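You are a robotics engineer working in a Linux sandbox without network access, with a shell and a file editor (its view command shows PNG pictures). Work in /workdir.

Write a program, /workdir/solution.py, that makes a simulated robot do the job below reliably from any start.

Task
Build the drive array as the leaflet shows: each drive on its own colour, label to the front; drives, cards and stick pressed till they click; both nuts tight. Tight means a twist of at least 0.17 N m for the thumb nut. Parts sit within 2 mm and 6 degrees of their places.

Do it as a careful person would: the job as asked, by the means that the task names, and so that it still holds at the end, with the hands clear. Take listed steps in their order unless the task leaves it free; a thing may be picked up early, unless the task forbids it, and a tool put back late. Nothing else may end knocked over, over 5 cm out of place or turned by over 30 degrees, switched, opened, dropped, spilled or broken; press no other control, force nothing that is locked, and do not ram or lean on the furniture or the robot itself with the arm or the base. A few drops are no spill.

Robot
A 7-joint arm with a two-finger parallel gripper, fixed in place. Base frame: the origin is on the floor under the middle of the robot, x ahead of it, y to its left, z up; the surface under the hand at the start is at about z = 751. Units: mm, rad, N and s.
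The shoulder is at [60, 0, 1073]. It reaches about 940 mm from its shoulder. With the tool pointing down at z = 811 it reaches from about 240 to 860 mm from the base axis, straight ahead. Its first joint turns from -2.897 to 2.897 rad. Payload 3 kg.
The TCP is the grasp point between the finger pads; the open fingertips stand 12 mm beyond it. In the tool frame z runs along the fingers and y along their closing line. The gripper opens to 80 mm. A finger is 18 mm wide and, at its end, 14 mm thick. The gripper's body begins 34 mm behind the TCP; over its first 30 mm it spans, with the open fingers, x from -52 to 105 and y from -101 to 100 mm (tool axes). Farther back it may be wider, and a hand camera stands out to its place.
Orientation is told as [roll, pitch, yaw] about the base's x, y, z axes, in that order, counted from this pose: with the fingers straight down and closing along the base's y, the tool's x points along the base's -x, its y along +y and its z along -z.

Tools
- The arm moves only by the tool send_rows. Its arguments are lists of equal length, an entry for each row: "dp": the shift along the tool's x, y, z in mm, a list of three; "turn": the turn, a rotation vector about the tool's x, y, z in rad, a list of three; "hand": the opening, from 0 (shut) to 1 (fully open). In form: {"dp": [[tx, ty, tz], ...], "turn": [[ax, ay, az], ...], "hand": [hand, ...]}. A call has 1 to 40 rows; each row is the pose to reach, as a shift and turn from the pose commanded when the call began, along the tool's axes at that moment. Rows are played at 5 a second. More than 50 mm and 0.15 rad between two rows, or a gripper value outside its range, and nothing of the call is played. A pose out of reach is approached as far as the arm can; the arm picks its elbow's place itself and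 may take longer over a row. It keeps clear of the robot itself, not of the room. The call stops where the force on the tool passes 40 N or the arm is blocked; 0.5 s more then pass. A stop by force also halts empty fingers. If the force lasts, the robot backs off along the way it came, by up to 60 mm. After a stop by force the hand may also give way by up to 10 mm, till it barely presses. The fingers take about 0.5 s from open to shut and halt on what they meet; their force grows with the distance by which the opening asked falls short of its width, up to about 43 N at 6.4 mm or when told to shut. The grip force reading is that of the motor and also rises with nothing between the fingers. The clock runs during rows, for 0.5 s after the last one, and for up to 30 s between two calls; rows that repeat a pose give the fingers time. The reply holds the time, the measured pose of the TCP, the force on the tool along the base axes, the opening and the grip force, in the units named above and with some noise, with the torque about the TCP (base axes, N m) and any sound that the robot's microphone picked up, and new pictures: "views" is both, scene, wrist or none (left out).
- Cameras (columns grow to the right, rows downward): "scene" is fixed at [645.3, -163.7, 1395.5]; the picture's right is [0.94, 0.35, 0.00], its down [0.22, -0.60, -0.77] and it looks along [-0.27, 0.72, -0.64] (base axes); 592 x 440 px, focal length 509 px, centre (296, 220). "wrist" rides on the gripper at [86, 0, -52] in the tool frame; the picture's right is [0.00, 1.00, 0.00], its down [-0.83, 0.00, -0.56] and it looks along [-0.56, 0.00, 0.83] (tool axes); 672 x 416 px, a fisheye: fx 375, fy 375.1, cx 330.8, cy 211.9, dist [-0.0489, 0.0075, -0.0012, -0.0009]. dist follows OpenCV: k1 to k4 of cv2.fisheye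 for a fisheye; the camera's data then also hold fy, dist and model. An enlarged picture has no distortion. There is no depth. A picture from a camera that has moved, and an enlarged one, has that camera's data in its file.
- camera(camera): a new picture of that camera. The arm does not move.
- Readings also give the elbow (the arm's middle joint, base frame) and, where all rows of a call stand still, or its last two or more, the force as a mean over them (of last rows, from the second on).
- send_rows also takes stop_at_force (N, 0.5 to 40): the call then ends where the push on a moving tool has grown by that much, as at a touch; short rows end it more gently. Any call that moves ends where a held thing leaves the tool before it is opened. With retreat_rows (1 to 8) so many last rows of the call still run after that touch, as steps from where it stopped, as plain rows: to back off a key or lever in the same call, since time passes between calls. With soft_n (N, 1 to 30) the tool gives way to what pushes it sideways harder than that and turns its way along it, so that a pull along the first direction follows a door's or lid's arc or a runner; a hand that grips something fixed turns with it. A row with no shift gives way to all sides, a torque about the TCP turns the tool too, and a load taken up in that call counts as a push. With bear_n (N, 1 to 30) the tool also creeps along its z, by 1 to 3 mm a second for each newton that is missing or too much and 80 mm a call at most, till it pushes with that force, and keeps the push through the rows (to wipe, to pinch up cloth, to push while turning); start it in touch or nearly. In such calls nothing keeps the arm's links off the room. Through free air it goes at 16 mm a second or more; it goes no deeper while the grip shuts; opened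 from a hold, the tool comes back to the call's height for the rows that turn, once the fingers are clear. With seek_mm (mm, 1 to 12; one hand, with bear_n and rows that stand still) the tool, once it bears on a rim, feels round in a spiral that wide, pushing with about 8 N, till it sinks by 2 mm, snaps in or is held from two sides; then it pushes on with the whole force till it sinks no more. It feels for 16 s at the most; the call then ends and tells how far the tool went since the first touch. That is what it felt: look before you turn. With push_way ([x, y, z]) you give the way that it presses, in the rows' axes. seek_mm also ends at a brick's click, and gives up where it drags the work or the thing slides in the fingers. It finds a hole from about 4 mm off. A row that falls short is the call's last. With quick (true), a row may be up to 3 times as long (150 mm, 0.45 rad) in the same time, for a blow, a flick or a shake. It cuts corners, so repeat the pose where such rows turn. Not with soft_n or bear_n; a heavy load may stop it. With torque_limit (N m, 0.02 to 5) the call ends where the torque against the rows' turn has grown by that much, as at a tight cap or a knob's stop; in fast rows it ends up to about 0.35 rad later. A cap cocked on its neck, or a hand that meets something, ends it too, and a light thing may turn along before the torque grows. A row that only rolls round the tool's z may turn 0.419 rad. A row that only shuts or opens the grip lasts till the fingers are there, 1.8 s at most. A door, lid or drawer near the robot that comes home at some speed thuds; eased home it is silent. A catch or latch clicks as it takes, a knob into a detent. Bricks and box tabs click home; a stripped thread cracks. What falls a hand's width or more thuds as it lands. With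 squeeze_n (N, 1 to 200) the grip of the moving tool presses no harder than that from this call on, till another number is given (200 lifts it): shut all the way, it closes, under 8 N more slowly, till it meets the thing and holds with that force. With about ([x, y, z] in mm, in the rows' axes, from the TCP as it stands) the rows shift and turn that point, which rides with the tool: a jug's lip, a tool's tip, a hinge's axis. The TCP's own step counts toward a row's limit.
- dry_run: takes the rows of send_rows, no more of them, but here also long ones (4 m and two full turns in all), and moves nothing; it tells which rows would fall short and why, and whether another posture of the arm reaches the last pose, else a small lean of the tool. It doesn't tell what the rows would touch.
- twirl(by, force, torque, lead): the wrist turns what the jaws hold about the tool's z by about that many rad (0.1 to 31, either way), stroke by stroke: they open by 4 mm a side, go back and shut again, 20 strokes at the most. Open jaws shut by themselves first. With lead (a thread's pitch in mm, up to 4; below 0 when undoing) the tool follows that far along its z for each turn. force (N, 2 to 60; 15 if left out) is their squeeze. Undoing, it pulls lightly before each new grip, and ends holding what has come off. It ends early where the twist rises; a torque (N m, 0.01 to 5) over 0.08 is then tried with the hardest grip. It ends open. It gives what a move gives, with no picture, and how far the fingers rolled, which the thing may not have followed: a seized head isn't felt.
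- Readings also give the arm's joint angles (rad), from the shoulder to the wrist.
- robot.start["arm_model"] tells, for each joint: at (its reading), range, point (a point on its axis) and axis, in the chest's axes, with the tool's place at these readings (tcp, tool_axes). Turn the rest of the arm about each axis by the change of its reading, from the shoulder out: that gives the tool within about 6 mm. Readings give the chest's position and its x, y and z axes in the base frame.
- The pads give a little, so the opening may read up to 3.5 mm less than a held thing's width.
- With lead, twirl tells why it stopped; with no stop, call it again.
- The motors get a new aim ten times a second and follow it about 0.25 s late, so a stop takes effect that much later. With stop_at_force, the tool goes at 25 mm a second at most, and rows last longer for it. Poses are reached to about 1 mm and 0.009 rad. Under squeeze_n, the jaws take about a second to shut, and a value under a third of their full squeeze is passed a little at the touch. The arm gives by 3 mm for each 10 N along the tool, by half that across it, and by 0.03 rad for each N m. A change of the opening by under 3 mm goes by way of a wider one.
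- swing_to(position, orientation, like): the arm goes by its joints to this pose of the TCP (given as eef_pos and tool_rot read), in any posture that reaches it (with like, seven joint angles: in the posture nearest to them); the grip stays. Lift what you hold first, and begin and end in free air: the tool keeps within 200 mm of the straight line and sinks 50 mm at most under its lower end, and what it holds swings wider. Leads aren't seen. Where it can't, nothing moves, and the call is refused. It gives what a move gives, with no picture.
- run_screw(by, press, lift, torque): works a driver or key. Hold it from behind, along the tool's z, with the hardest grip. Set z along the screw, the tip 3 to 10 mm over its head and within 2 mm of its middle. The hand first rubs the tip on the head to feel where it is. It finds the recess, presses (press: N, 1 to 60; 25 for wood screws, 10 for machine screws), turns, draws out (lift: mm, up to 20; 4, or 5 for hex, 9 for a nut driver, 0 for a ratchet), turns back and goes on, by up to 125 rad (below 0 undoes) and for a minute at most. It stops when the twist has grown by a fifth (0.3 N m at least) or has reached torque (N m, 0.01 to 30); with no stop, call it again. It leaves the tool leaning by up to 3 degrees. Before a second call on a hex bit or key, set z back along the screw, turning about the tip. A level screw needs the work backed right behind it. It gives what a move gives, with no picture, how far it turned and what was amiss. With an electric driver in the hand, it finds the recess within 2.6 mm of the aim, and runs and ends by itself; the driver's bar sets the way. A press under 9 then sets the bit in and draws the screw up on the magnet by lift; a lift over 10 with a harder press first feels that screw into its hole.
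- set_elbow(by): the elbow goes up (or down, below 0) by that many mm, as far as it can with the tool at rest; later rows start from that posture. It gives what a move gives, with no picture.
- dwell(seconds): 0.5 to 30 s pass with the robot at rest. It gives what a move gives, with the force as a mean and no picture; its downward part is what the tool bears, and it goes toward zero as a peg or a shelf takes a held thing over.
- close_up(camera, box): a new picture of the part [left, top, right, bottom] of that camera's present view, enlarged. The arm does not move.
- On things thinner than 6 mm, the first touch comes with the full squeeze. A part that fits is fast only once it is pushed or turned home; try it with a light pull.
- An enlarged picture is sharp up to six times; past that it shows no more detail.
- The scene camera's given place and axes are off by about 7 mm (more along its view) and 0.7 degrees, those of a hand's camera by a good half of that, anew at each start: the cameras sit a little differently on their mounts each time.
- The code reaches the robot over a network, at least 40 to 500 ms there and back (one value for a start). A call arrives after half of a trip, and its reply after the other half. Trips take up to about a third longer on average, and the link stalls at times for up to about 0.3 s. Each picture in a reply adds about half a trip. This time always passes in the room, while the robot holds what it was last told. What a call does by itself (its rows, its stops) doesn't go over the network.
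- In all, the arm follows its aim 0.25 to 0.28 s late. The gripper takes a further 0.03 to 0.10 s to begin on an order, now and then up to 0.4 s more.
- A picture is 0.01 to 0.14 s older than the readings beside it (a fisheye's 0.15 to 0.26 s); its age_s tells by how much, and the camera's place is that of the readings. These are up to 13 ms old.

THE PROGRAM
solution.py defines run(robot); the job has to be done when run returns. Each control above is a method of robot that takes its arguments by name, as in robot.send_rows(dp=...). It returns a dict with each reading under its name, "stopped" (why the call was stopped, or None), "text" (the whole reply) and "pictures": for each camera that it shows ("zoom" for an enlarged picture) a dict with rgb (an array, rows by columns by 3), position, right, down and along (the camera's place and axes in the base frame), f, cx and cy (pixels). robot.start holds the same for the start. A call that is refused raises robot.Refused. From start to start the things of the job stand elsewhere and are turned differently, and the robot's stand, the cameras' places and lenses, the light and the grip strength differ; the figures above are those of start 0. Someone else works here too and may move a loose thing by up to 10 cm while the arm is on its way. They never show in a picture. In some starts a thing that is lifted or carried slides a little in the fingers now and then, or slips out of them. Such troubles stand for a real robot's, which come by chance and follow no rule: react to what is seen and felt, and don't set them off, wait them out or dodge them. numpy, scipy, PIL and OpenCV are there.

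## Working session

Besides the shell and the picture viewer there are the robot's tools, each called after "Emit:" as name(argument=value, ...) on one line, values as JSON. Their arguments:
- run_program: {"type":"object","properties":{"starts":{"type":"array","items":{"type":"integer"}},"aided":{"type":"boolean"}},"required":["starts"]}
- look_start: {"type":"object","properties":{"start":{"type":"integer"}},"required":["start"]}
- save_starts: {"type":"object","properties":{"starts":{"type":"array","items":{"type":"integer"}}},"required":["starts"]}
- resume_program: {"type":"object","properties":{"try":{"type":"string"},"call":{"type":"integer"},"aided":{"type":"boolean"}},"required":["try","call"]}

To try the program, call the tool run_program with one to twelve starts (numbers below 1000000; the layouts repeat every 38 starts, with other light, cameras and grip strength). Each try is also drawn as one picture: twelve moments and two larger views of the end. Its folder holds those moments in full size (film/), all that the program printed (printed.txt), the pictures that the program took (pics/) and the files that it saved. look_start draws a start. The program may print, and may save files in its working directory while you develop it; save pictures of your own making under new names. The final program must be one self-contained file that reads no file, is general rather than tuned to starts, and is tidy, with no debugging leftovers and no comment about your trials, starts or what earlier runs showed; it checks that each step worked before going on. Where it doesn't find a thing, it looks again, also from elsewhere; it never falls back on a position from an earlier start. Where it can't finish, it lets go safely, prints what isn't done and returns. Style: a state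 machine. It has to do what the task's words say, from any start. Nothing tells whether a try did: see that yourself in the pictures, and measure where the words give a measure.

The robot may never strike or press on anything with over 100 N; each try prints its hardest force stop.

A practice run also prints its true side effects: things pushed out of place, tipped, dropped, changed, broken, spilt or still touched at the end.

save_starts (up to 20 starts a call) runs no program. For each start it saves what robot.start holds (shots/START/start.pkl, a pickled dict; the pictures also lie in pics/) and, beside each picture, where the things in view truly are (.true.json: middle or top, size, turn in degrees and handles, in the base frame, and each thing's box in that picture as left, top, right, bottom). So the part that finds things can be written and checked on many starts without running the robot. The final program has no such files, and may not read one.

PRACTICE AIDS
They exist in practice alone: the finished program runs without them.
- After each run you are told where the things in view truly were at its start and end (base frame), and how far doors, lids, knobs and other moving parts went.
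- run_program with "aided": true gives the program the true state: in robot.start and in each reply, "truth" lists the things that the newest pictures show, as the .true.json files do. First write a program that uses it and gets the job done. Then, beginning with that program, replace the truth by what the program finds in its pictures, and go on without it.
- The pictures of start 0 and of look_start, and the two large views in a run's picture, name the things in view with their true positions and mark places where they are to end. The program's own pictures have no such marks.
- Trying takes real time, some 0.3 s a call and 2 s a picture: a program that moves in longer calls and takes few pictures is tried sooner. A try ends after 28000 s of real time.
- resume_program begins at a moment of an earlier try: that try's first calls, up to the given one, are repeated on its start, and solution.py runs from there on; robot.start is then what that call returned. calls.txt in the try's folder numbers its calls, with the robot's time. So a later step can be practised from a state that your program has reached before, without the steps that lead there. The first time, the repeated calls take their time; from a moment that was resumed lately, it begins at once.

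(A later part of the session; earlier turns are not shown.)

```bash
cd /workdir && cat src/30_vision.py src/35_finder.py
```

```text
# ----------------------------------------------------------------------------- pictures and fitting

CAMERA_PLACE = np.array([86.39, 0.0, -52.1])
CAMERA_AXES = np.array([[0, 1, 0], [-0.8269, 0, -0.5624], [-0.5624, 0, 0.8269]])


class Picture:
    """A picture with its camera, which sits on `carrier`; screens: (solids, pose) of the robot."""

    def __init__(self, data, carrier, mount, screens):
        self.rgb = np.asarray(data['rgb'])
        self.size = np.array(self.rgb.shape[1::-1])
        self.f = np.array([data['f'], data.get('fy', data['f'])])
        self.centre = np.array([data['cx'], data['cy']]) - 0.5
        self.dist = data.get('dist') if data.get('model') == 'fisheye' else None
        self.given = np.array(data['position'], float), np.array([data[k] for k in ('right', 'down', 'along')], float)
        self.carrier, self.screens = carrier, screens
        self.cast = np.zeros(3, np.float32)
        self.correct(mount)

    def tone(self):
        return cv2.GaussianBlur(np.sqrt(np.float32(self.rgb) + 4), (0, 0), 0.8)

    def correct(self, mount):
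        """mount: how the camera truly sits, as shift (mm) and turn (mrad) in the carrier's axes."""
        R = self.carrier[:3, :3]
        self.eye = self.given[0] + R @ mount[:3]
        self.axes = self.given[1] @ rot(R @ mount[3:] / 1000).T

    def project(self, points):
        return self.pixels((points - self.eye) @ self.axes.T)

    def pixels(self, v):
        if self.dist is None:
            return v[..., :2] / np.maximum(v[..., 2:], 1e-3) * self.f + self.centre
        r = np.linalg.norm(v[..., :2], axis=-1, keepdims=True) + 1e-9
        a = np.minimum(np.arctan2(r, v[..., 2:]), 1.4)
        return v[..., :2] / r * a * np.polyval([*self.dist[::-1], 1], a * a) * self.f + self.centre

    def inside(self, pixels, border=2):
        return ((pixels > border) & (pixels < self.size - 1 - border)).all(-1)

    def unhidden(self, points, others=()):
        """Which points are hidden neither by the robot nor by the (model, pose) pairs."""
        return ~hidden_by(self.screens + [(m.solids, T) for m, T in others], self.eye, points)

    def shows(self, points, others=()):
        return self.inside(self.project(points)) & self.unhidden(points, others)

    def past_robot(self):
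        """For each pixel, 1 where the robot does not cover it."""
        free = np.ones(self.rgb.shape[:2], np.uint8)
        for solids, pose in self.screens:
            for solid in solids:
                v = (apply(pose, solid.middle + (solid.vertices() - solid.middle) * 1.25) - self.eye) @ self.axes.T
                if v[:, 2].min() > 5:
                    cv2.fillConvexPoly(free, cv2.convexHull(np.int32(np.clip(self.pixels(v), -3000, 3000))), 0)
        return free


def finger_solids(opening, sides=(-1, 1)):
    """From the pad up: width, inner and outer face, and the span along the tool's z."""
    steps = [(18.4, 0, 13.8, -6, 12), (19, 3, 17, -10, -6), (20, 6, 19.8, -15, -10),
             (20.5, 8, 23, -21, -15), (21, 9, 25.5, -34, -21)]
    return [Solid(width, outer - inner, z0, z1, 0, side * (opening + inner + outer) / 2)
            for side in sides for width, inner, outer, z0, z1 in steps]


def sample(image, pixels):
    grid = np.float32(pixels).reshape(len(pixels), -1, 2)
    values = cv2.remap(image, grid[..., 0], grid[..., 1], cv2.INTER_LINEAR, borderMode=cv2.BORDER_REPLICATE)
    return values.reshape(pixels.shape[:-1] + image.shape[2:])


class Edges:
    """A model's edge pieces in one picture, with the strength of the colour step across each."""
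    STEP = 0.5

    def __init__(self, picture, model, pose, reach, others=(), floor=-1.0):
        points, spans = model.seen_edges(apply(inverse(pose), picture.eye))
        world = apply(pose, points)
        pixel = picture.project(world)
        along = picture.project(apply(pose, points + spans / 2)) - picture.project(apply(pose, points - spans / 2))
        length = np.linalg.norm(along, axis=1)
        keep = picture.inside(pixel, 5) & picture.unhidden(world, others) & (points[:, 2] > floor) & (length > 1)
        self.picture, self.points, self.pixel = picture, points[keep], pixel[keep]
        self.normal = unit(along[keep])[:, ::-1] * [1, -1]
        self.scale = picture.f[0] / np.linalg.norm(world[keep] - picture.eye, axis=1)
        self.weight = np.minimum(length[keep] / self.scale / model.step, 1.0)
        if not keep.any():
            self.offsets, self.strength = np.zeros(3), np.zeros((0, 3))
            return
        n = int(np.clip(reach * self.scale.mean(), 3, 90) / self.STEP)
        self.offsets = np.arange(-n, n + 1) * self.STEP
        across = np.arange(-n - 2, n + 3) * self.STEP
        grid = (self.pixel[:, None, None] + self.normal[:, None, None] * across[None, :, None, None]
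                + along[keep][:, None, None] * np.linspace(-0.4, 0.4, 7)[None, None, :, None])
        profile = sample(picture.tone, grid).mean(2)
        self.strength = np.linalg.norm(profile[:, 4:] - profile[:, :-4], axis=-1)

    def shift(self, pose):
        """How far, in pixels, each piece lies from where it was sampled."""
        return ((self.picture.project(apply(pose, self.points)) - self.pixel) * self.normal).sum(1)

    def merit(self, blur):
        """Strength from 0 to 1, only where it peaks, spread over blur pixels."""
        s = np.float32(self.strength)
        crisp = np.maximum(s - cv2.blur(s, (25, 1), borderType=cv2.BORDER_REPLICATE) * 0.8, 0)
        width = 2 * int(blur / self.STEP / 2) + 1
        spread = cv2.dilate(crisp / (crisp + 0.35), np.ones((1, width), np.uint8))
        return cv2.GaussianBlur(spread, (0, 0), sigmaX=0.5 + width / 4, sigmaY=0.01)

    def match(self, window):
        """Picks the likeliest step within about window mm of each piece."""
        s = self.strength
        peak = np.zeros(s.shape, bool)
        peak[:, 1:-1] = (s[:, 1:-1] > s[:, :-2]) & (s[:, 1:-1] >= s[:, 2:])
        near = np.exp(-0.5 * (self.offsets / np.maximum(window * self.scale, 1.2)[:, None]) ** 2)
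        value = peak * s / (s + 0.5) * near
        row, k = np.arange(len(s)), np.clip(value.argmax(1), 1, s.shape[1] - 2)
        a, b, c = s[row, k - 1], s[row, k], s[row, k + 1]
        self.found = self.offsets[k] + self.STEP * np.clip(0.5 * (a - c) / np.minimum(a - 2 * b + c, -1e-6), -1, 1)
        self.trust = (value[row, k] > 0.02) * np.clip((b - 0.08) / 0.5, 0, 1)

    def misfit(self, pose):
        return (self.shift(pose) - self.found) / self.scale


Fit = namedtuple('Fit', 'pose quality edges spread')


def twisted(pose, basis, x, pivot):
    """The pose moved by x along basis (rows: shift and turn about the pivot, in the model's axes)."""
    twist = x @ basis
    R = rot(twist[3:])
    return pose @ frame(twist[:3] + pivot - R @ pivot, R)


def slopes(edges, pose, basis, pivot):
    return np.stack([edges.shift(twisted(pose, basis, x, pivot)) - edges.shift(pose)
                     for x in np.eye(len(basis)) * 0.01], 1) * 100


def search(sets, pose, basis, pivot, limits):
    """The best of a grid of moves along the first rows of basis."""
    step = max(0.35, np.prod(2 * np.array(limits)) ** (1 / len(limits)) / 9000 ** (1 / len(limits)))
    grid = np.array(list(itertools.product(*[spaced(-v, v, step) for v in limits])))
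    basis = basis[:len(limits)]
    score = -0.03 * ((grid / limits) ** 2).sum(1) * sum(e.weight.sum() for e in sets) / 3
    for e in sets:
        merit = e.merit(step * e.scale.mean())
        k = np.rint((grid @ slopes(e, pose, basis, pivot).T - e.offsets[0]) / e.STEP).astype(int)
        score += merit[np.arange(len(merit)), np.clip(k, 0, merit.shape[1] - 1)] @ e.weight
    return twisted(pose, basis, grid[score.argmax()], pivot), step


def fit(pictures, model, pose, basis, limits, doubt, pivot=None, others=(), floor=-1.0):
    """Fits a model to pictures, starting from pose.

    basis: the ways it may move, each scaled to move its edges by about 1 mm.  The first
    len(limits) ways are searched that far; doubt tells how far each way is expected to be off.
    """
    pivot = model.middle if pivot is None else pivot

    def gather(at, reach):
        sets = [Edges(p, model, at, reach, others, floor) for p in pictures]
        return [e for e in sets if len(e.points)]

    while len(limits):
        sets = gather(pose, 1.2 * np.linalg.norm(limits) + 1)
        if not sets:
            break
        pose, step = search(sets, pose, basis, pivot, limits)
        limits = [min(v, 2.5 * step) for v in limits] if step > 0.6 else ()
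    start, x = pose, np.zeros(len(basis))
    for window in (0.7, 0.5, 0.35, 0.3):
        sets = gather(pose, 3 * window)
        if not sets:
            return Fit(pose, 0.0, [], np.full(len(basis), 99.0))
        for e in sets:
            e.match(window)
        J = np.vstack([slopes(e, pose, basis, pivot) / e.scale[:, None] for e in sets])
        r = np.concatenate([e.misfit(pose) for e in sets])
        tolerance = np.concatenate([np.maximum(0.6 * window, 0.6 / e.scale) for e in sets])
        w = np.concatenate([e.weight * e.trust for e in sets])
        prior, dx = np.diag(1 / np.square(doubt)), np.zeros(len(basis))
        for _ in range(4):
            agree = 1 / (1 + ((r + J @ dx) / tolerance) ** 2) ** 2
            H = J.T * (w * agree / 0.3 ** 2) @ J + prior
            dx = -np.linalg.solve(H, J.T @ (w * agree / 0.3 ** 2 * r) + prior @ x)
        x += dx
        pose = twisted(start, basis, x, pivot)
    good = np.abs(r + J @ dx) < 2 * tolerance
    quality = w[good].sum() / max(sum(e.weight.sum() for e in sets), 4.0)
    return Fit(pose, quality, sets, np.sqrt(np.diag(np.linalg.inv(H))))


def free_basis(model, R=np.eye(3)):
    """Shift along x and y, turn about z; then shift along z, turn about x and about y; R: the model's turn."""
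    return np.kron(np.diag([1, 1 / model.radius]), R)[[0, 1, 5, 2, 3, 4]]


def evidence(found):
    """By how many edge pieces those that were seen outweigh those that were not."""
    return (found.quality - 0.55) * sum(e.weight.sum() for e in found.edges)


def calibrate(pictures, model, start, fits, doubt):
    """How a camera sits (see Picture.correct) and where the model is, as far as each is in doubt."""
    basis, doubt = free_basis(model), np.array(doubt)
    sets = [e for f in fits for e in f.edges]

    def posed(x):
        for picture in pictures:
            picture.correct(x[:6])
        return twisted(start, basis, x[6:], np.zeros(3))

    def misfit(x):
        pose = posed(x)
        return np.concatenate([e.misfit(pose) * np.sqrt(e.weight * e.trust) for e in sets] + [0.2 * x / doubt])

    x = np.zeros(12)
    for window, loss, scale in ((0.6, 'soft_l1', 0.5), (0.4, 'cauchy', 0.2), (0.3, 'cauchy', 0.15)):
        x = least_squares(misfit, x, loss=loss, f_scale=scale, x_scale=doubt).x
        pose = posed(x)
        sets = [e for e in (Edges(p, model, pose, 3 * window) for p in pictures) if len(e.points)]
        for e in sets:
            e.match(window)
    return x[:6], pose, np.median(np.abs(np.concatenate([e.misfit(pose)[e.trust > 0.5] for e in sets])))

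# ----------------------------------------------------------------------------- finding things

PALETTE = {
    'mat': (172, 160, 132), 'board': (50, 86, 60), 'purple': (112, 80, 135), 'teal': (55, 100, 98),
    'crimson': (105, 45, 40), 'white': (215, 207, 183), 'orange': (260, 152, 80), 'black': (72, 71, 69),
    'steel': (150, 146, 139), 'brass': (215, 168, 76), 'red': (205, 75, 66), 'yellow': (235, 195, 62),
    'green': (82, 158, 90), 'blue': (76, 112, 192),
}


def shade(rgb):
    """Two measures of hue and one of brightness, all of which the light merely shifts."""
    r, g, b = np.moveaxis(np.log(np.float32(rgb) + 12), -1, 0)
    return np.stack([r - g, b - g, (r + g + b) / 3], -1)


def likeness(shades, colour):
    """From 0 to 1; a colour may show paler or deeper, and darker or lighter, than it is."""
    aim = shade(PALETTE[colour])
    depth = np.linalg.norm(aim[:2])
    way = aim[:2] / (depth + 1e-3)
    d = shades - aim
    along, across = d[..., :2] @ way, d[..., :2] @ [way[1], -way[0]]
    slack = 0.05 + 0.3 * depth * (colour != 'mat'), 0.05 + 0.12 * depth
    return np.float32(np.exp(-0.5 * ((along / slack[0]) ** 2 + (across / slack[1]) ** 2 + (d[..., 2] / 0.45) ** 2)))


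def balance(picture, points):
    """Sets the picture's colour cast from points that mostly lie on the bare mat."""
    pixels = picture.project(points)
    pixels = pixels[picture.inside(pixels) & picture.unhidden(points)]
    if len(pixels) > 12:
        picture.cast = np.median(shade(sample(picture.rgb, pixels)), axis=0) - shade(PALETTE['mat'])


# lines: middles and spans of level edge pieces; patches: (colour, points, weight); period: of its turn
Template = namedtuple('Template', 'lines patches period')


class Overview:
    """Pictures laid onto level planes above a patch of the table, to find things by template."""
    BINS = 8

    def __init__(self, pictures, place, size, step):
        self.pictures, self.place, self.step = pictures, place, step
        x, y = np.meshgrid(*[np.arange(-s / 2, s / 2, step) for s in size])
        self.grid = np.stack([x, y, 0 * x], -1)
        self.maps = {}

    def views(self, z):
        points = apply(self.place, self.grid + UP * z)
        for picture in self.pictures:
            pixels = np.float32(picture.project(points))
            yield picture, pixels, picture.inside(pixels) & (sample(picture.past_robot, pixels) > 0)

    def edge_maps(self, z):
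        """For each direction, how clearly the pictures agree on an edge along it."""
        if z not in self.maps:
            total, count = 0, 0.5
            for picture, pixels, seen in self.views(z):
                tone = cv2.GaussianBlur(sample(picture.tone, pixels), (0, 0), 0.6)
                gx, gy = (cv2.Sobel(tone, cv2.CV_32F, *d) / 4 for d in ((1, 0), (0, 1)))
                xx, yy, xy = (cv2.blur(v.sum(-1), (3, 3)) for v in (gx * gx, gy * gy, gx * gy))
                size = np.sqrt(xx + yy)
                gain = seen / ((size + 0.6) * (size + 0.05))
                total = total + np.array([np.maximum(((yy - xx) * np.cos(a) - 2 * xy * np.sin(a)) * gain, 0)
                                          for a in np.arange(self.BINS) * 2 * np.pi / self.BINS], np.float32)
                count = count + seen
            self.maps[z] = np.float32(total / count)
        return self.maps[z]

    def colour_map(self, z, colour):
        if (z, colour) not in self.maps:
            total, count = 0, 0.5
            for picture, pixels, seen in self.views(z):
                total = total + seen * likeness(shade(sample(picture.rgb, pixels)) - picture.cast, colour)
                count = count + seen
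            self.maps[z, colour] = np.float32(total / count)
        return self.maps[z, colour]

    def summed(self, layers, points, yaw):
        """For each place, the mean of the layers at the points turned by yaw."""
        h, w = self.grid.shape[:2]
        total = np.zeros((h, w), np.float32)
        for layer, (x, y) in zip(layers, np.rint(apply(flat(yaw=yaw), points)[:, :2] / self.step).astype(int)):
            if abs(x) < w and abs(y) < h:
                total[max(0, -y):h - max(0, y), max(0, -x):w - max(0, x)] += \
                    layer[max(0, y):h - max(0, -y), max(0, x):w - max(0, -x)]
        return total / len(points)

    def find(self, template, count=1, apart=20.0, allowed=True):
        """The best matches as (score, pose), the best first."""
        points, spans = template.lines
        heights = [4 * int(round(z / 4)) for z in points[:, 2]]
        slants = np.arctan2(spans[:, 1], spans[:, 0])
        radius = np.linalg.norm(points[:, :2], axis=1).max()
        best = turn = np.zeros(self.grid.shape[:2], np.float32)
        for yaw in spaced(0, template.period, 1.6 * self.step / radius)[:-1]:
            bins = np.rint((slants + yaw) / np.pi * self.BINS).astype(int) % self.BINS
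            lines = self.summed([self.edge_maps(z)[k] for z, k in zip(heights, bins)], points, yaw)
            colours = sum(weight * self.summed([self.colour_map(p[0, 2], colour)] * len(p), p, yaw)
                          for colour, p, weight in template.patches)
            score = lines * (0.1 + np.maximum(colours, 0))
            best, turn = np.maximum(best, score), np.where(score > best, np.float32(yaw), turn)
        best, found = best * allowed, []
        for _ in range(count):
            k = np.unravel_index(best.argmax(), best.shape)
            found.append((float(best[k]), self.place @ flat(*self.grid[k][:2], 0, turn[k])))
            best[np.linalg.norm(self.grid - self.grid[k], axis=-1) < apart] = 0
        return found


def ring(figure, step):
    return cut(figure, np.roll(figure, -1, 0), step)[:2]


def spread(pieces, count):
    """So many of the edge pieces, evenly spread along their length."""
    length = np.cumsum(np.linalg.norm(pieces[1], axis=1))
    pick = np.searchsorted(length, (np.arange(count) + 0.5) / count * length[-1])
    return pieces[0][pick], pieces[1][pick]


def lattice(xs, ys, z):
    return np.array([(x, y, z) for x in xs for y in ys], float)


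def chassis_template():
    patches = [('board', lattice(range(-110, 111, 44), (-55, 55), BOARD), 0.6)]
    patches += [(colour, lattice((-18, 0, 18), (y - 3.5, y + 3.5), 20), 0.15) for colour, y in BAYS.items()]
    return Template(ring(rounded(248, 130, BOARD), 20), patches, 2 * np.pi)


def mat_template():
    inner, outer = (ring(rounded(*MAT + 2 * d, 0), 70)[0] for d in (-25, 25))
    return Template(ring(rounded(*MAT, 0), 50), [('mat', inner, 1.0), ('mat', outer, -0.6)], np.pi)


def part_template(model, colours, rest=np.eye(4), period=2 * np.pi):
    """What a part shows from above as it rests; colours: one for each of its solids, or None."""
    points, spans = model.seen_edges(apply(inverse(rest), UP * 500))
    points, spans = apply(rest, points), spans @ rest[:3, :3].T
    level = np.abs(spans[:, 2]) < 0.3 * np.linalg.norm(spans, axis=1)
    patches = []
    for solid, colour in zip(model.solids, colours):
        if colour:
            corners = apply(rest, solid.vertices())
            low, high = corners.min(0), corners.max(0)
            z = 4 * int((high[2] - min(4.0, (high[2] - low[2]) / 2)) / 4 + 0.5)
            (x, y), size = (low + high)[:2] / 2, (high - low)[:2]
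            for extent, weight in ((np.maximum(size - 4, 0.5), 1.0), (size + 12, -0.6)):
                figure = rounded(*extent, z, x, y, extent.min() / (2 if size.max() < 1.1 * size.min() < 30 else 8))
                patches.append((colour, spread(ring(figure, 1), 10)[0], weight / sum(map(bool, colours))))
    return Template(spread((points[level], spans[level]), 40), patches, period)
```

```bash
cd /workdir && cat src/40_arm.py src/50_room.py
```

```text
# ----------------------------------------------------------------------------- the arm

Posture = namedtuple('Posture', 'joints slack balls')


class Chain:
    """The arm's joints, with the elbow at its top."""
    UPPER, FORE, KNEE, WRIST, HAND = 316.0, 384.0, 82.5, 88.0, 207.0
    RADII = np.array([46, 46, 52, 46, 58, 58, 45, 62, 62])
    BOUNDS = np.array([[-2.8, 2.8], [-1.6, 1.6], [0.78, 3.0], [-1.3, 1.3], [0.12, 3.0], [-3.55, 1.98]])

    def __init__(self, start):
        self.shoulder = np.add(start['chest position'], start['arm_model']['point'][0])

    def solve(self, tools):
        """For tool poses: joints 1, 2 and 4 to 7, how far they are from their bounds, balls on the arm."""
        z, tcp = tools[..., :3, 2], tools[..., :3, 3]
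        hub = tcp - self.HAND * z - self.shoulder
        axis = unit(np.cross(UP, hub))
        a, b = np.hypot(self.UPPER, self.KNEE), np.hypot(self.FORE, self.KNEE)
        bend_a, bend_b = np.arctan2(self.KNEE, self.UPPER), np.arctan2(self.KNEE, self.FORE)
        for _ in range(10):
            wrist = hub - self.WRIST * unit(np.cross(z, axis))
            out, d = unit(wrist * [1, 1, 0]), np.linalg.norm(wrist, axis=-1)
            q2 = (np.arccos(wrist[..., 2] / d) - bend_a
                  - np.arccos(np.clip((a * a + d * d - b * b) / (2 * a * d), -1, 1)))
            q4 = np.pi + bend_a + bend_b - np.arccos(np.clip((a * a + b * b - d * d) / (2 * a * b), -1, 1))
            fore = out * np.sin(q2 + q4)[..., None] + UP * np.cos(q2 + q4)[..., None]
            axis = unit(axis + 2 * unit(np.cross(fore, z)))

        def turn(u, v, about):
            return np.arctan2((np.cross(u, v) * about).sum(-1), (u * v).sum(-1))

        joints = np.stack([np.arctan2(out[..., 1], out[..., 0]), q2, q4, turn(np.cross(UP, out), axis, fore),
                           turn(fore, z, axis), wrapped(turn(axis, tools[..., :3, 1], z) + 0.785) - 0.785], -1)
        slack = np.minimum(joints - self.BOUNDS[:, 0], self.BOUNDS[:, 1] - joints).min(-1)
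        wrist = wrist + self.shoulder
        balls = [tcp - k * z for k in (120, 160, 207, 235)]
        balls += [wrist - back * fore + side * axis for back, side in ((0, 0), (0, 75), (100, 85), (200, 30), (280, 0))]
        return Posture(joints, slack, np.stack(balls, -2))

    def tool(self, joints):
        q1, q2, q4, q5, q6, q7 = joints
        upper = rot(UP * q1) @ rot([0, q2, 0])
        fore = upper @ rot([0, q4, 0])
        hand = fore @ rot(UP * q5) @ rot([0, q6, 0])
        tcp = upper @ [self.KNEE, 0, self.UPPER] + fore @ [-self.KNEE, 0, self.FORE] + hand @ [-self.WRIST, 0, self.HAND]
        return frame(self.shoulder + tcp, hand @ rot(UP * q7))

    def sweep(self, start, goal):
        """Tool poses on the way from one set of joints to another."""
        count = int(np.abs(goal - start).max() / 0.04) + 2
        return [self.tool(q) for q in np.linspace(start, goal, count)]


def between(A, B, share):
    turn = rot(share * rotvec(A[:3, :3].T @ B[:3, :3]))
    return frame(A[:3, 3] + share * (B[:3, 3] - A[:3, 3]), A[:3, :3] @ turn)


def line(A, B, step):
    count = int(np.ceil(max(distance(A, B) / step, angle_between(A, B) / 0.1, 1e-6)))
    return [between(A, B, (k + 1) / count) for k in range(count)]


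class Trouble(Exception):
    """A step has not worked; args: why, and the state from which to try again."""


class Arm:
    """Keeps the commanded and the measured pose; a move tells whether it ran to its end."""
    SHUT = 0.3

    def __init__(self, robot):
        self.robot, self.chain = robot, Chain(robot.start)
        self.bias, self.grip = np.zeros(3), 80.0
        self.holding = self.clicked = False
        self.note(robot.start)
        self.home = self.read

    def note(self, reply, aim=None):
        """Takes in the readings; after a stop the commanded pose is the measured one."""
        self.read = frame(reply['eef_pos'], Rotation.from_euler('xyz', reply['tool_rot']).as_matrix() @ TOOL_DOWN)
        self.opening, self.joints = reply['opening'], reply['joint angles']
        self.force = np.array(reply.get('mean force', reply['contact_force']), float)
        self.clicked |= any(sound in str(reply.get('heard')) for sound in ('snap', 'click'))
        self.stopped = reply['stopped'] or next((k for k in reply if k.startswith('out of reach')), None)
        self.aim = self.read if self.stopped or aim is None else aim
        self.settled = False
        if self.holding and (self.opening < self.SHUT or 'left the tool' in str(self.stopped)):
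            self.holding = False
            raise Trouble('it has left the fingers', 'lost')
        return not self.stopped

    @property
    def pose(self):
        """The tool's pose as the hand camera's data have it."""
        return shifted(self.read, self.bias)

    def rows(self, poses, **options):
        """Plays one row for each pose."""
        for first in range(0, len(poses), 40):
            aims = poses[first:first + 40]
            steps = [inverse(self.aim) @ T for T in aims]
            reply = self.robot.send_rows(dp=[T[:3, 3].tolist() for T in steps],
                                         turn=[rotvec(T[:3, :3]).tolist() for T in steps],
                                         hand=[self.grip / 80] * len(steps), **options)
            if not self.note(reply, aims[-1]):
                return False
        return True

    def rest(self, rows=2, **options):
        self.settled = self.rows([self.aim] * rows, **options)
        return self.settled

    def swing(self, goal):
        """Goes by the joints, and so keeps the elbow at its top."""
        like = np.insert(self.chain.solve(goal).joints, 2, 0.0)
        angles = Rotation.from_matrix(goal[:3, :3] @ TOOL_DOWN).as_euler('xyz')
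        try:
            reply = self.robot.swing_to(position=goal[:3, 3].tolist(), orientation=angles.tolist(), like=like.tolist())
        except self.robot.Refused:
            joints = self.chain.solve(self.aim).joints, self.chain.solve(goal).joints
            return self.rows(self.chain.sweep(*joints)[1:-1] + [goal])
        return self.note(reply, goal)

    def feel(self, goal, force, step=5):
        """Moves slowly to the goal, till it pushes with that force; a load that it sheds does not count."""
        start, way = self.aim, unit((goal - self.aim)[:3, 3])
        if self.rows(line(start, goal, step), stop_at_force=min(force + max(self.force @ way - 2, 0), 40)):
            return True
        if 'on the row' in self.stopped:
            self.aim = shifted(start, way * (way @ (self.read - start)[:3, 3]))
        return False

    def trimmed(self, target, point):
        """The aim that brings the tool to the target, most exactly at a point in its own axes.

        The arm takes its aim in steps of 1 mm and half a degree, so the trims are such steps too.
        """
        pose, notch = self.pose, np.radians(0.5)
        turn = rot(np.round(rotvec(target[:3, :3] @ pose[:3, :3].T) / notch * 0.85) * notch)
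        miss = apply(target, point) - pose[:3, 3] - turn @ pose[:3, :3] @ point
        return frame(self.aim[:3, 3] + np.round(miss * [0.85, 0.85, 1]), turn @ self.aim[:3, :3])

    def lower(self, target, point, heights, force=5):
        """Comes down to these heights over the target and trims on the way, since joints at rest stick."""
        return all(self.feel(self.trimmed(raised(target, h), point), force) for h in heights)

    def seek(self, force, width):
        """Feels round on a rim till what the hand holds or bears on sinks."""
        self.rows([self.aim] * 3, bear_n=force, seek_mm=width, push_way=(self.aim[:3, :3].T @ -UP).tolist())
        self.aim = self.read

        self.grip, self.holding = float(np.clip(opening, 0, 80)), False
        return self.rest(3)

    def weigh(self):
        self.rest(8)
        return -self.force[2]

    def twirl(self, by, torque):
        """Screws on what is between the fingers; tells why it stopped, if it did."""
        self.note(self.robot.twirl(by=by, force=25, torque=torque, lead=np.sign(by) * NUT_PITCH))
        self.grip = min(self.opening, 80.0)
        return self.stopped or ''


class Eyes:
    """The two cameras; mounts: how each of them truly sits (see Picture.correct)."""

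    def __init__(self, arm):
        self.arm, self.robot = arm, arm.robot
        self.first = self.robot.start['pictures']
        self.mounts = {'wrist': np.zeros(6), 'scene': np.zeros(6)}
        self.casts = {'wrist': np.zeros(3, np.float32), 'scene': np.zeros(3, np.float32)}

    def wrap(self, camera, data, tool):
        fingers = finger_solids(self.arm.opening)
        if camera == 'wrist':
            carrier, screens = tool, [(fingers + [Solid(44, 204, -100, -34)], tool)]
        else:
            shoulder, (joints, _, balls) = self.arm.chain.shoulder, self.arm.chain.solve(tool)
            elbow = shoulder + rot(UP * joints[0]) @ rot([0, joints[1], 0]) @ [Chain.KNEE, 0, Chain.UPPER]
            links = [(a, b, 60) for a, b in ((shoulder - UP * 330, shoulder), (shoulder, elbow), (elbow, balls[-1]))]
            spots = [(p, r) for a, b, r in links for p in np.linspace(a, b, 4)] + list(zip(balls, Chain.RADII))
            cubes = [Solid(1.7 * r, 1.7 * r, z - r, z + r, x, y) for (x, y, z), r in spots]
            carrier, screens = np.eye(4), [(fingers + BODY, tool), (cubes, np.eye(4))]
        picture = Picture(data, carrier, self.mounts[camera], screens)
        picture.cast = self.casts[camera]
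        return picture

    def lens(self, camera, tool):
        """The camera as it would stand with the tool there; its picture is of no use."""
        data = dict(self.first[camera])
        if camera == 'wrist':
            data.update(zip(('right', 'down', 'along'), CAMERA_AXES @ tool[:3, :3].T), position=apply(tool, CAMERA_PLACE))
        return self.wrap(camera, data, tool)

    def picture(self, camera, points=None):
        """A new picture, enlarged round the points if some are given."""
        arm = self.arm
        if not arm.settled:
            arm.rest()
        if points is None:
            data = self.robot.camera(camera=camera)['pictures'][camera]
        else:
            lens = self.lens(camera, arm.pose)
            pixels = np.clip(lens.project(points), 0, lens.size)
            shape = np.ones(2) if camera == 'wrist' else lens.size / lens.size[0]
            half = shape * np.clip((np.ptp(pixels, axis=0) / shape).max() / 2, 50, 200)
            middle = np.clip((pixels.min(0) + pixels.max(0)) / 2, half, lens.size - half)
            box = [int(v) for v in np.r_[middle - half, middle + half]]
            data = self.robot.close_up(camera=camera, box=box)['pictures']['zoom']
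        tool = arm.pose
        if camera == 'wrist':
            tool = shifted(arm.read, data['position'] - apply(arm.read, CAMERA_PLACE))
            arm.bias += 0.3 * (tool - arm.pose)[:3, 3]
        return self.wrap(camera, data, tool)

# ----------------------------------------------------------------------------- room for the hand

def skin(solids, step):
    """Points on the outer faces of some blocks."""
    faces = []
    for solid in solids:
        grid = np.array(list(itertools.product(*[spaced(-h, h, step) for h in solid.half])))
        faces.append(grid[(np.abs(grid) > solid.half - 1e-6).any(1)] + solid.middle)
    points = np.vstack(faces)
    probes = points[:, None] + 0.5 * np.vstack([np.eye(3), -np.eye(3)])
    return points[(np.min([solid.gap(probes) for solid in solids], axis=0) > 0.1).any(1)]


BODY = [Solid(39, 202, -46, -34), Solid(48, 204, -64, -46), Solid(56, 206, -80, -64), Solid(64, 208, -126, -80),
        Solid(25, 32, -81, -45, -40), Solid(31, 27, -79, -45, 91), Solid(50, 14, -98, -68, 56),
        Solid(70, 68, -152, -113, 0, -58)]
BODY_SKIN, FINGER_SKIN = skin(BODY, 6), skin(finger_solids(0, [1]), 3)
BODY_CORNERS = np.vstack([s.vertices() for s in BODY])


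def hand_corners(opening=80.0):
    return np.vstack([BODY_CORNERS, Solid(18.6, opening + 28, -6, 12).vertices()])


HAND_CORNERS = hand_corners()


def placed(tools, points):
    return points @ np.swapaxes(tools[..., :3, :3], -1, -2) + tools[..., None, :3, 3]


class Relief:
    """For each height, how far a spot on the table is from the nearest thing that stands higher."""
    CELL, SIZE = 0.5, MAT + 200

    def __init__(self, mat, obstacles):
        self.back = inverse(mat @ flat(*-self.SIZE / 2))
        shapes = [apply(self.back @ pose, solid.vertices()) for model, pose in obstacles for solid in model.solids]
        tops = np.array([2 * np.ceil(shape[:, 2].max() / 2 - 0.1) for shape in shapes])
        self.tops = np.unique(tops)
        free = np.ones(np.int32(self.SIZE[::-1] / self.CELL), np.uint8)
        self.layers = np.full((len(self.tops) + 1, *free.shape), 255, np.uint8)
        for level in reversed(range(len(self.tops))):
            for k in np.flatnonzero(tops == self.tops[level]):
                cv2.fillConvexPoly(free, cv2.convexHull(np.int32(shapes[k][:, :2] / self.CELL * 8)), 0, shift=3)
            self.layers[level] = cv2.convertScaleAbs(cv2.distanceTransform(free, cv2.DIST_L2, 5), alpha=4 * self.CELL)

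    def gaps(self, tools, points):
        """For each tool pose, the gaps beside points that are given in its axes."""
        p = placed(np.float32(self.back @ tools), np.float32(points))
        column, row = (np.clip(np.int32(p[..., k] / self.CELL + 0.5), 0, self.layers.shape[2 - k] - 1) for k in (0, 1))
        return self.layers[np.searchsorted(self.tops, p[..., 2] - 1.5), row, column] / np.float32(4) * (p[..., 2] > 0.3)

    def finger_gap(self, tools, openings):
        sides = [tools @ frame(R=np.diag([1, side, 1])) for side in (1, -1)]
        for side in sides:
            side[..., :3, 3] += side[..., :3, 1] * np.reshape(openings, (-1, 1)) / 2
        return np.min([self.gaps(side, FINGER_SKIN).min(-1) for side in sides], axis=0)

    def body_gap(self, tools, balls):
        above = placed(self.back @ tools, BODY_CORNERS)[..., 2].min(-1)
        gap = np.minimum(self.gaps(tools, BODY_SKIN).min(-1), above + 1)
        for sink, girth in ((1.0, 0.6), (0.8, 0.85), (0.5, 1.0)):
            beside = self.gaps(np.eye(4), balls - sink * Chain.RADII[:, None] * UP) - girth * Chain.RADII
            gap = np.minimum(gap, np.where(beside < 0, 0, 60).min(-1))
        return gap


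class Room:
    """The mat (x to the wall at its left end, y to the robot), and the ways above it."""
    ABOVE_ALL = POST_TOP + 27

    def __init__(self, chain, mat):
        self.chain, self.mat = chain, mat
        self.leaflet = mat @ flat(20, -MAT[1] / 2 - 25)

    @property
    def table(self):
        return self.mat[2, 3]

    def wall_gap(self, points):
        """Distance from the wall beside the mat and from the leaflet that leans behind it."""
        p = apply(inverse(self.leaflet), points)
        beyond = np.maximum(p @ LEAFLET_UP - LEAFLET[1], p[..., 0] - LEAFLET[0] / 2) - 8
        leaflet = np.maximum(p @ np.cross(LEAFLET_UP, (1, 0, 0)) - 3, beyond)
        return np.minimum(MAT[0] / 2 + 22 - apply(inverse(self.mat), points)[..., 0], leaflet)

    def off_wall(self, model, pose):
        """The shift that takes a thing clear of the wall."""
        return -self.mat[:3, 0] * max(0.0, 4 - self.wall_gap(apply(pose, model.corners)).min())

    def margin(self, tools, outline=HAND_CORNERS):
        """The arm's posture for tool poses, and its distance from wall and leaflet."""
        posture = self.chain.solve(tools)
        gap = np.minimum((self.wall_gap(posture.balls) - self.chain.RADII).min(-1),
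                         self.wall_gap(placed(tools, outline)).min(-1))
        return posture, gap

    def too_low(self, tools, outline):
        return self.table + self.ABOVE_ALL - placed(tools, outline)[..., 2].min(-1)

    def aloft(self, tool, outline=HAND_CORNERS):
        """The pose raised till the hand and its load are above everything on the table."""
        return raised(tool, max(0.0, self.too_low(tool, outline)))

    def legs(self, start, goal, outline, depth=3):
        """Stops on the way between two poses aloft, so that no swing sinks; and all poses passed."""
        passed = self.chain.sweep(*(self.chain.solve(T).joints for T in (start, goal)))
        dips = self.too_low(np.array(passed), outline)
        if dips.max() < 8 or depth == 0:
            return [goal], passed
        stop = raised(passed[dips.argmax()], dips.max() + 10)
        first, second = self.legs(start, stop, outline, depth - 1), self.legs(stop, goal, outline, depth - 1)
        return first[0] + second[0], first[1] + second[1]

    def route(self, start, goal, outline):
        """Stops between two poses aloft, by a detour where the wall asks for it."""
        middle = self.chain.solve(frame(self.mat[:3, 3] + UP * 330, TOOL_DOWN)).joints
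        ways = [[start, goal]]
        for share in (0.4, 1.0):
            a, b = (self.aloft(self.chain.tool(np.r_[(q + share * (middle - q))[:5], q[5]]), outline)
                    for q in self.chain.solve(np.array([start, goal])).joints)
            ways += [[start, a, goal], [start, b, goal], [start, a, b, goal]]
        best, best_gap = None, -np.inf
        for way in ways:
            stops, passed = (sum(lists, []) for lists in zip(*[self.legs(a, b, outline) for a, b in zip(way, way[1:])]))
            gaps = self.margin(np.array(passed), outline)[1]
            gap = min(gaps.min() - min(gaps[0], gaps[-1], 30) + 1, 0)
            if gap > best_gap:
                best, best_gap = stops, gap
            if gap == 0:
                break
        return best

    def viewpoints(self, target, distances, spare=30):
        """Free tool poses above everything from which the hand camera looks at the target."""
        out = unit((target - self.chain.shoulder) * [1, 1, 0])
        turns = [rot(np.cross(out, UP) * lean) @ rot(UP * yaw) @ rot([0, pitch, 0]) @ TOOL_DOWN
                 for lean in (0, 0.3) for pitch in (0, 0.3, 0.6) for yaw in np.arange(24) * np.pi / 12]
        tools = np.array([[frame(target - R @ (CAMERA_PLACE + d * CAMERA_AXES[2]), R) for d in distances] for R in turns])
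        posture, gap = self.margin(tools)
        free = (posture.slack > 0.05) & (gap > spare) & (self.too_low(tools, HAND_CORNERS) < 0)
        nearest = free & (free.cumsum(1) == 1)
        return tools[nearest], posture.joints[nearest]
```

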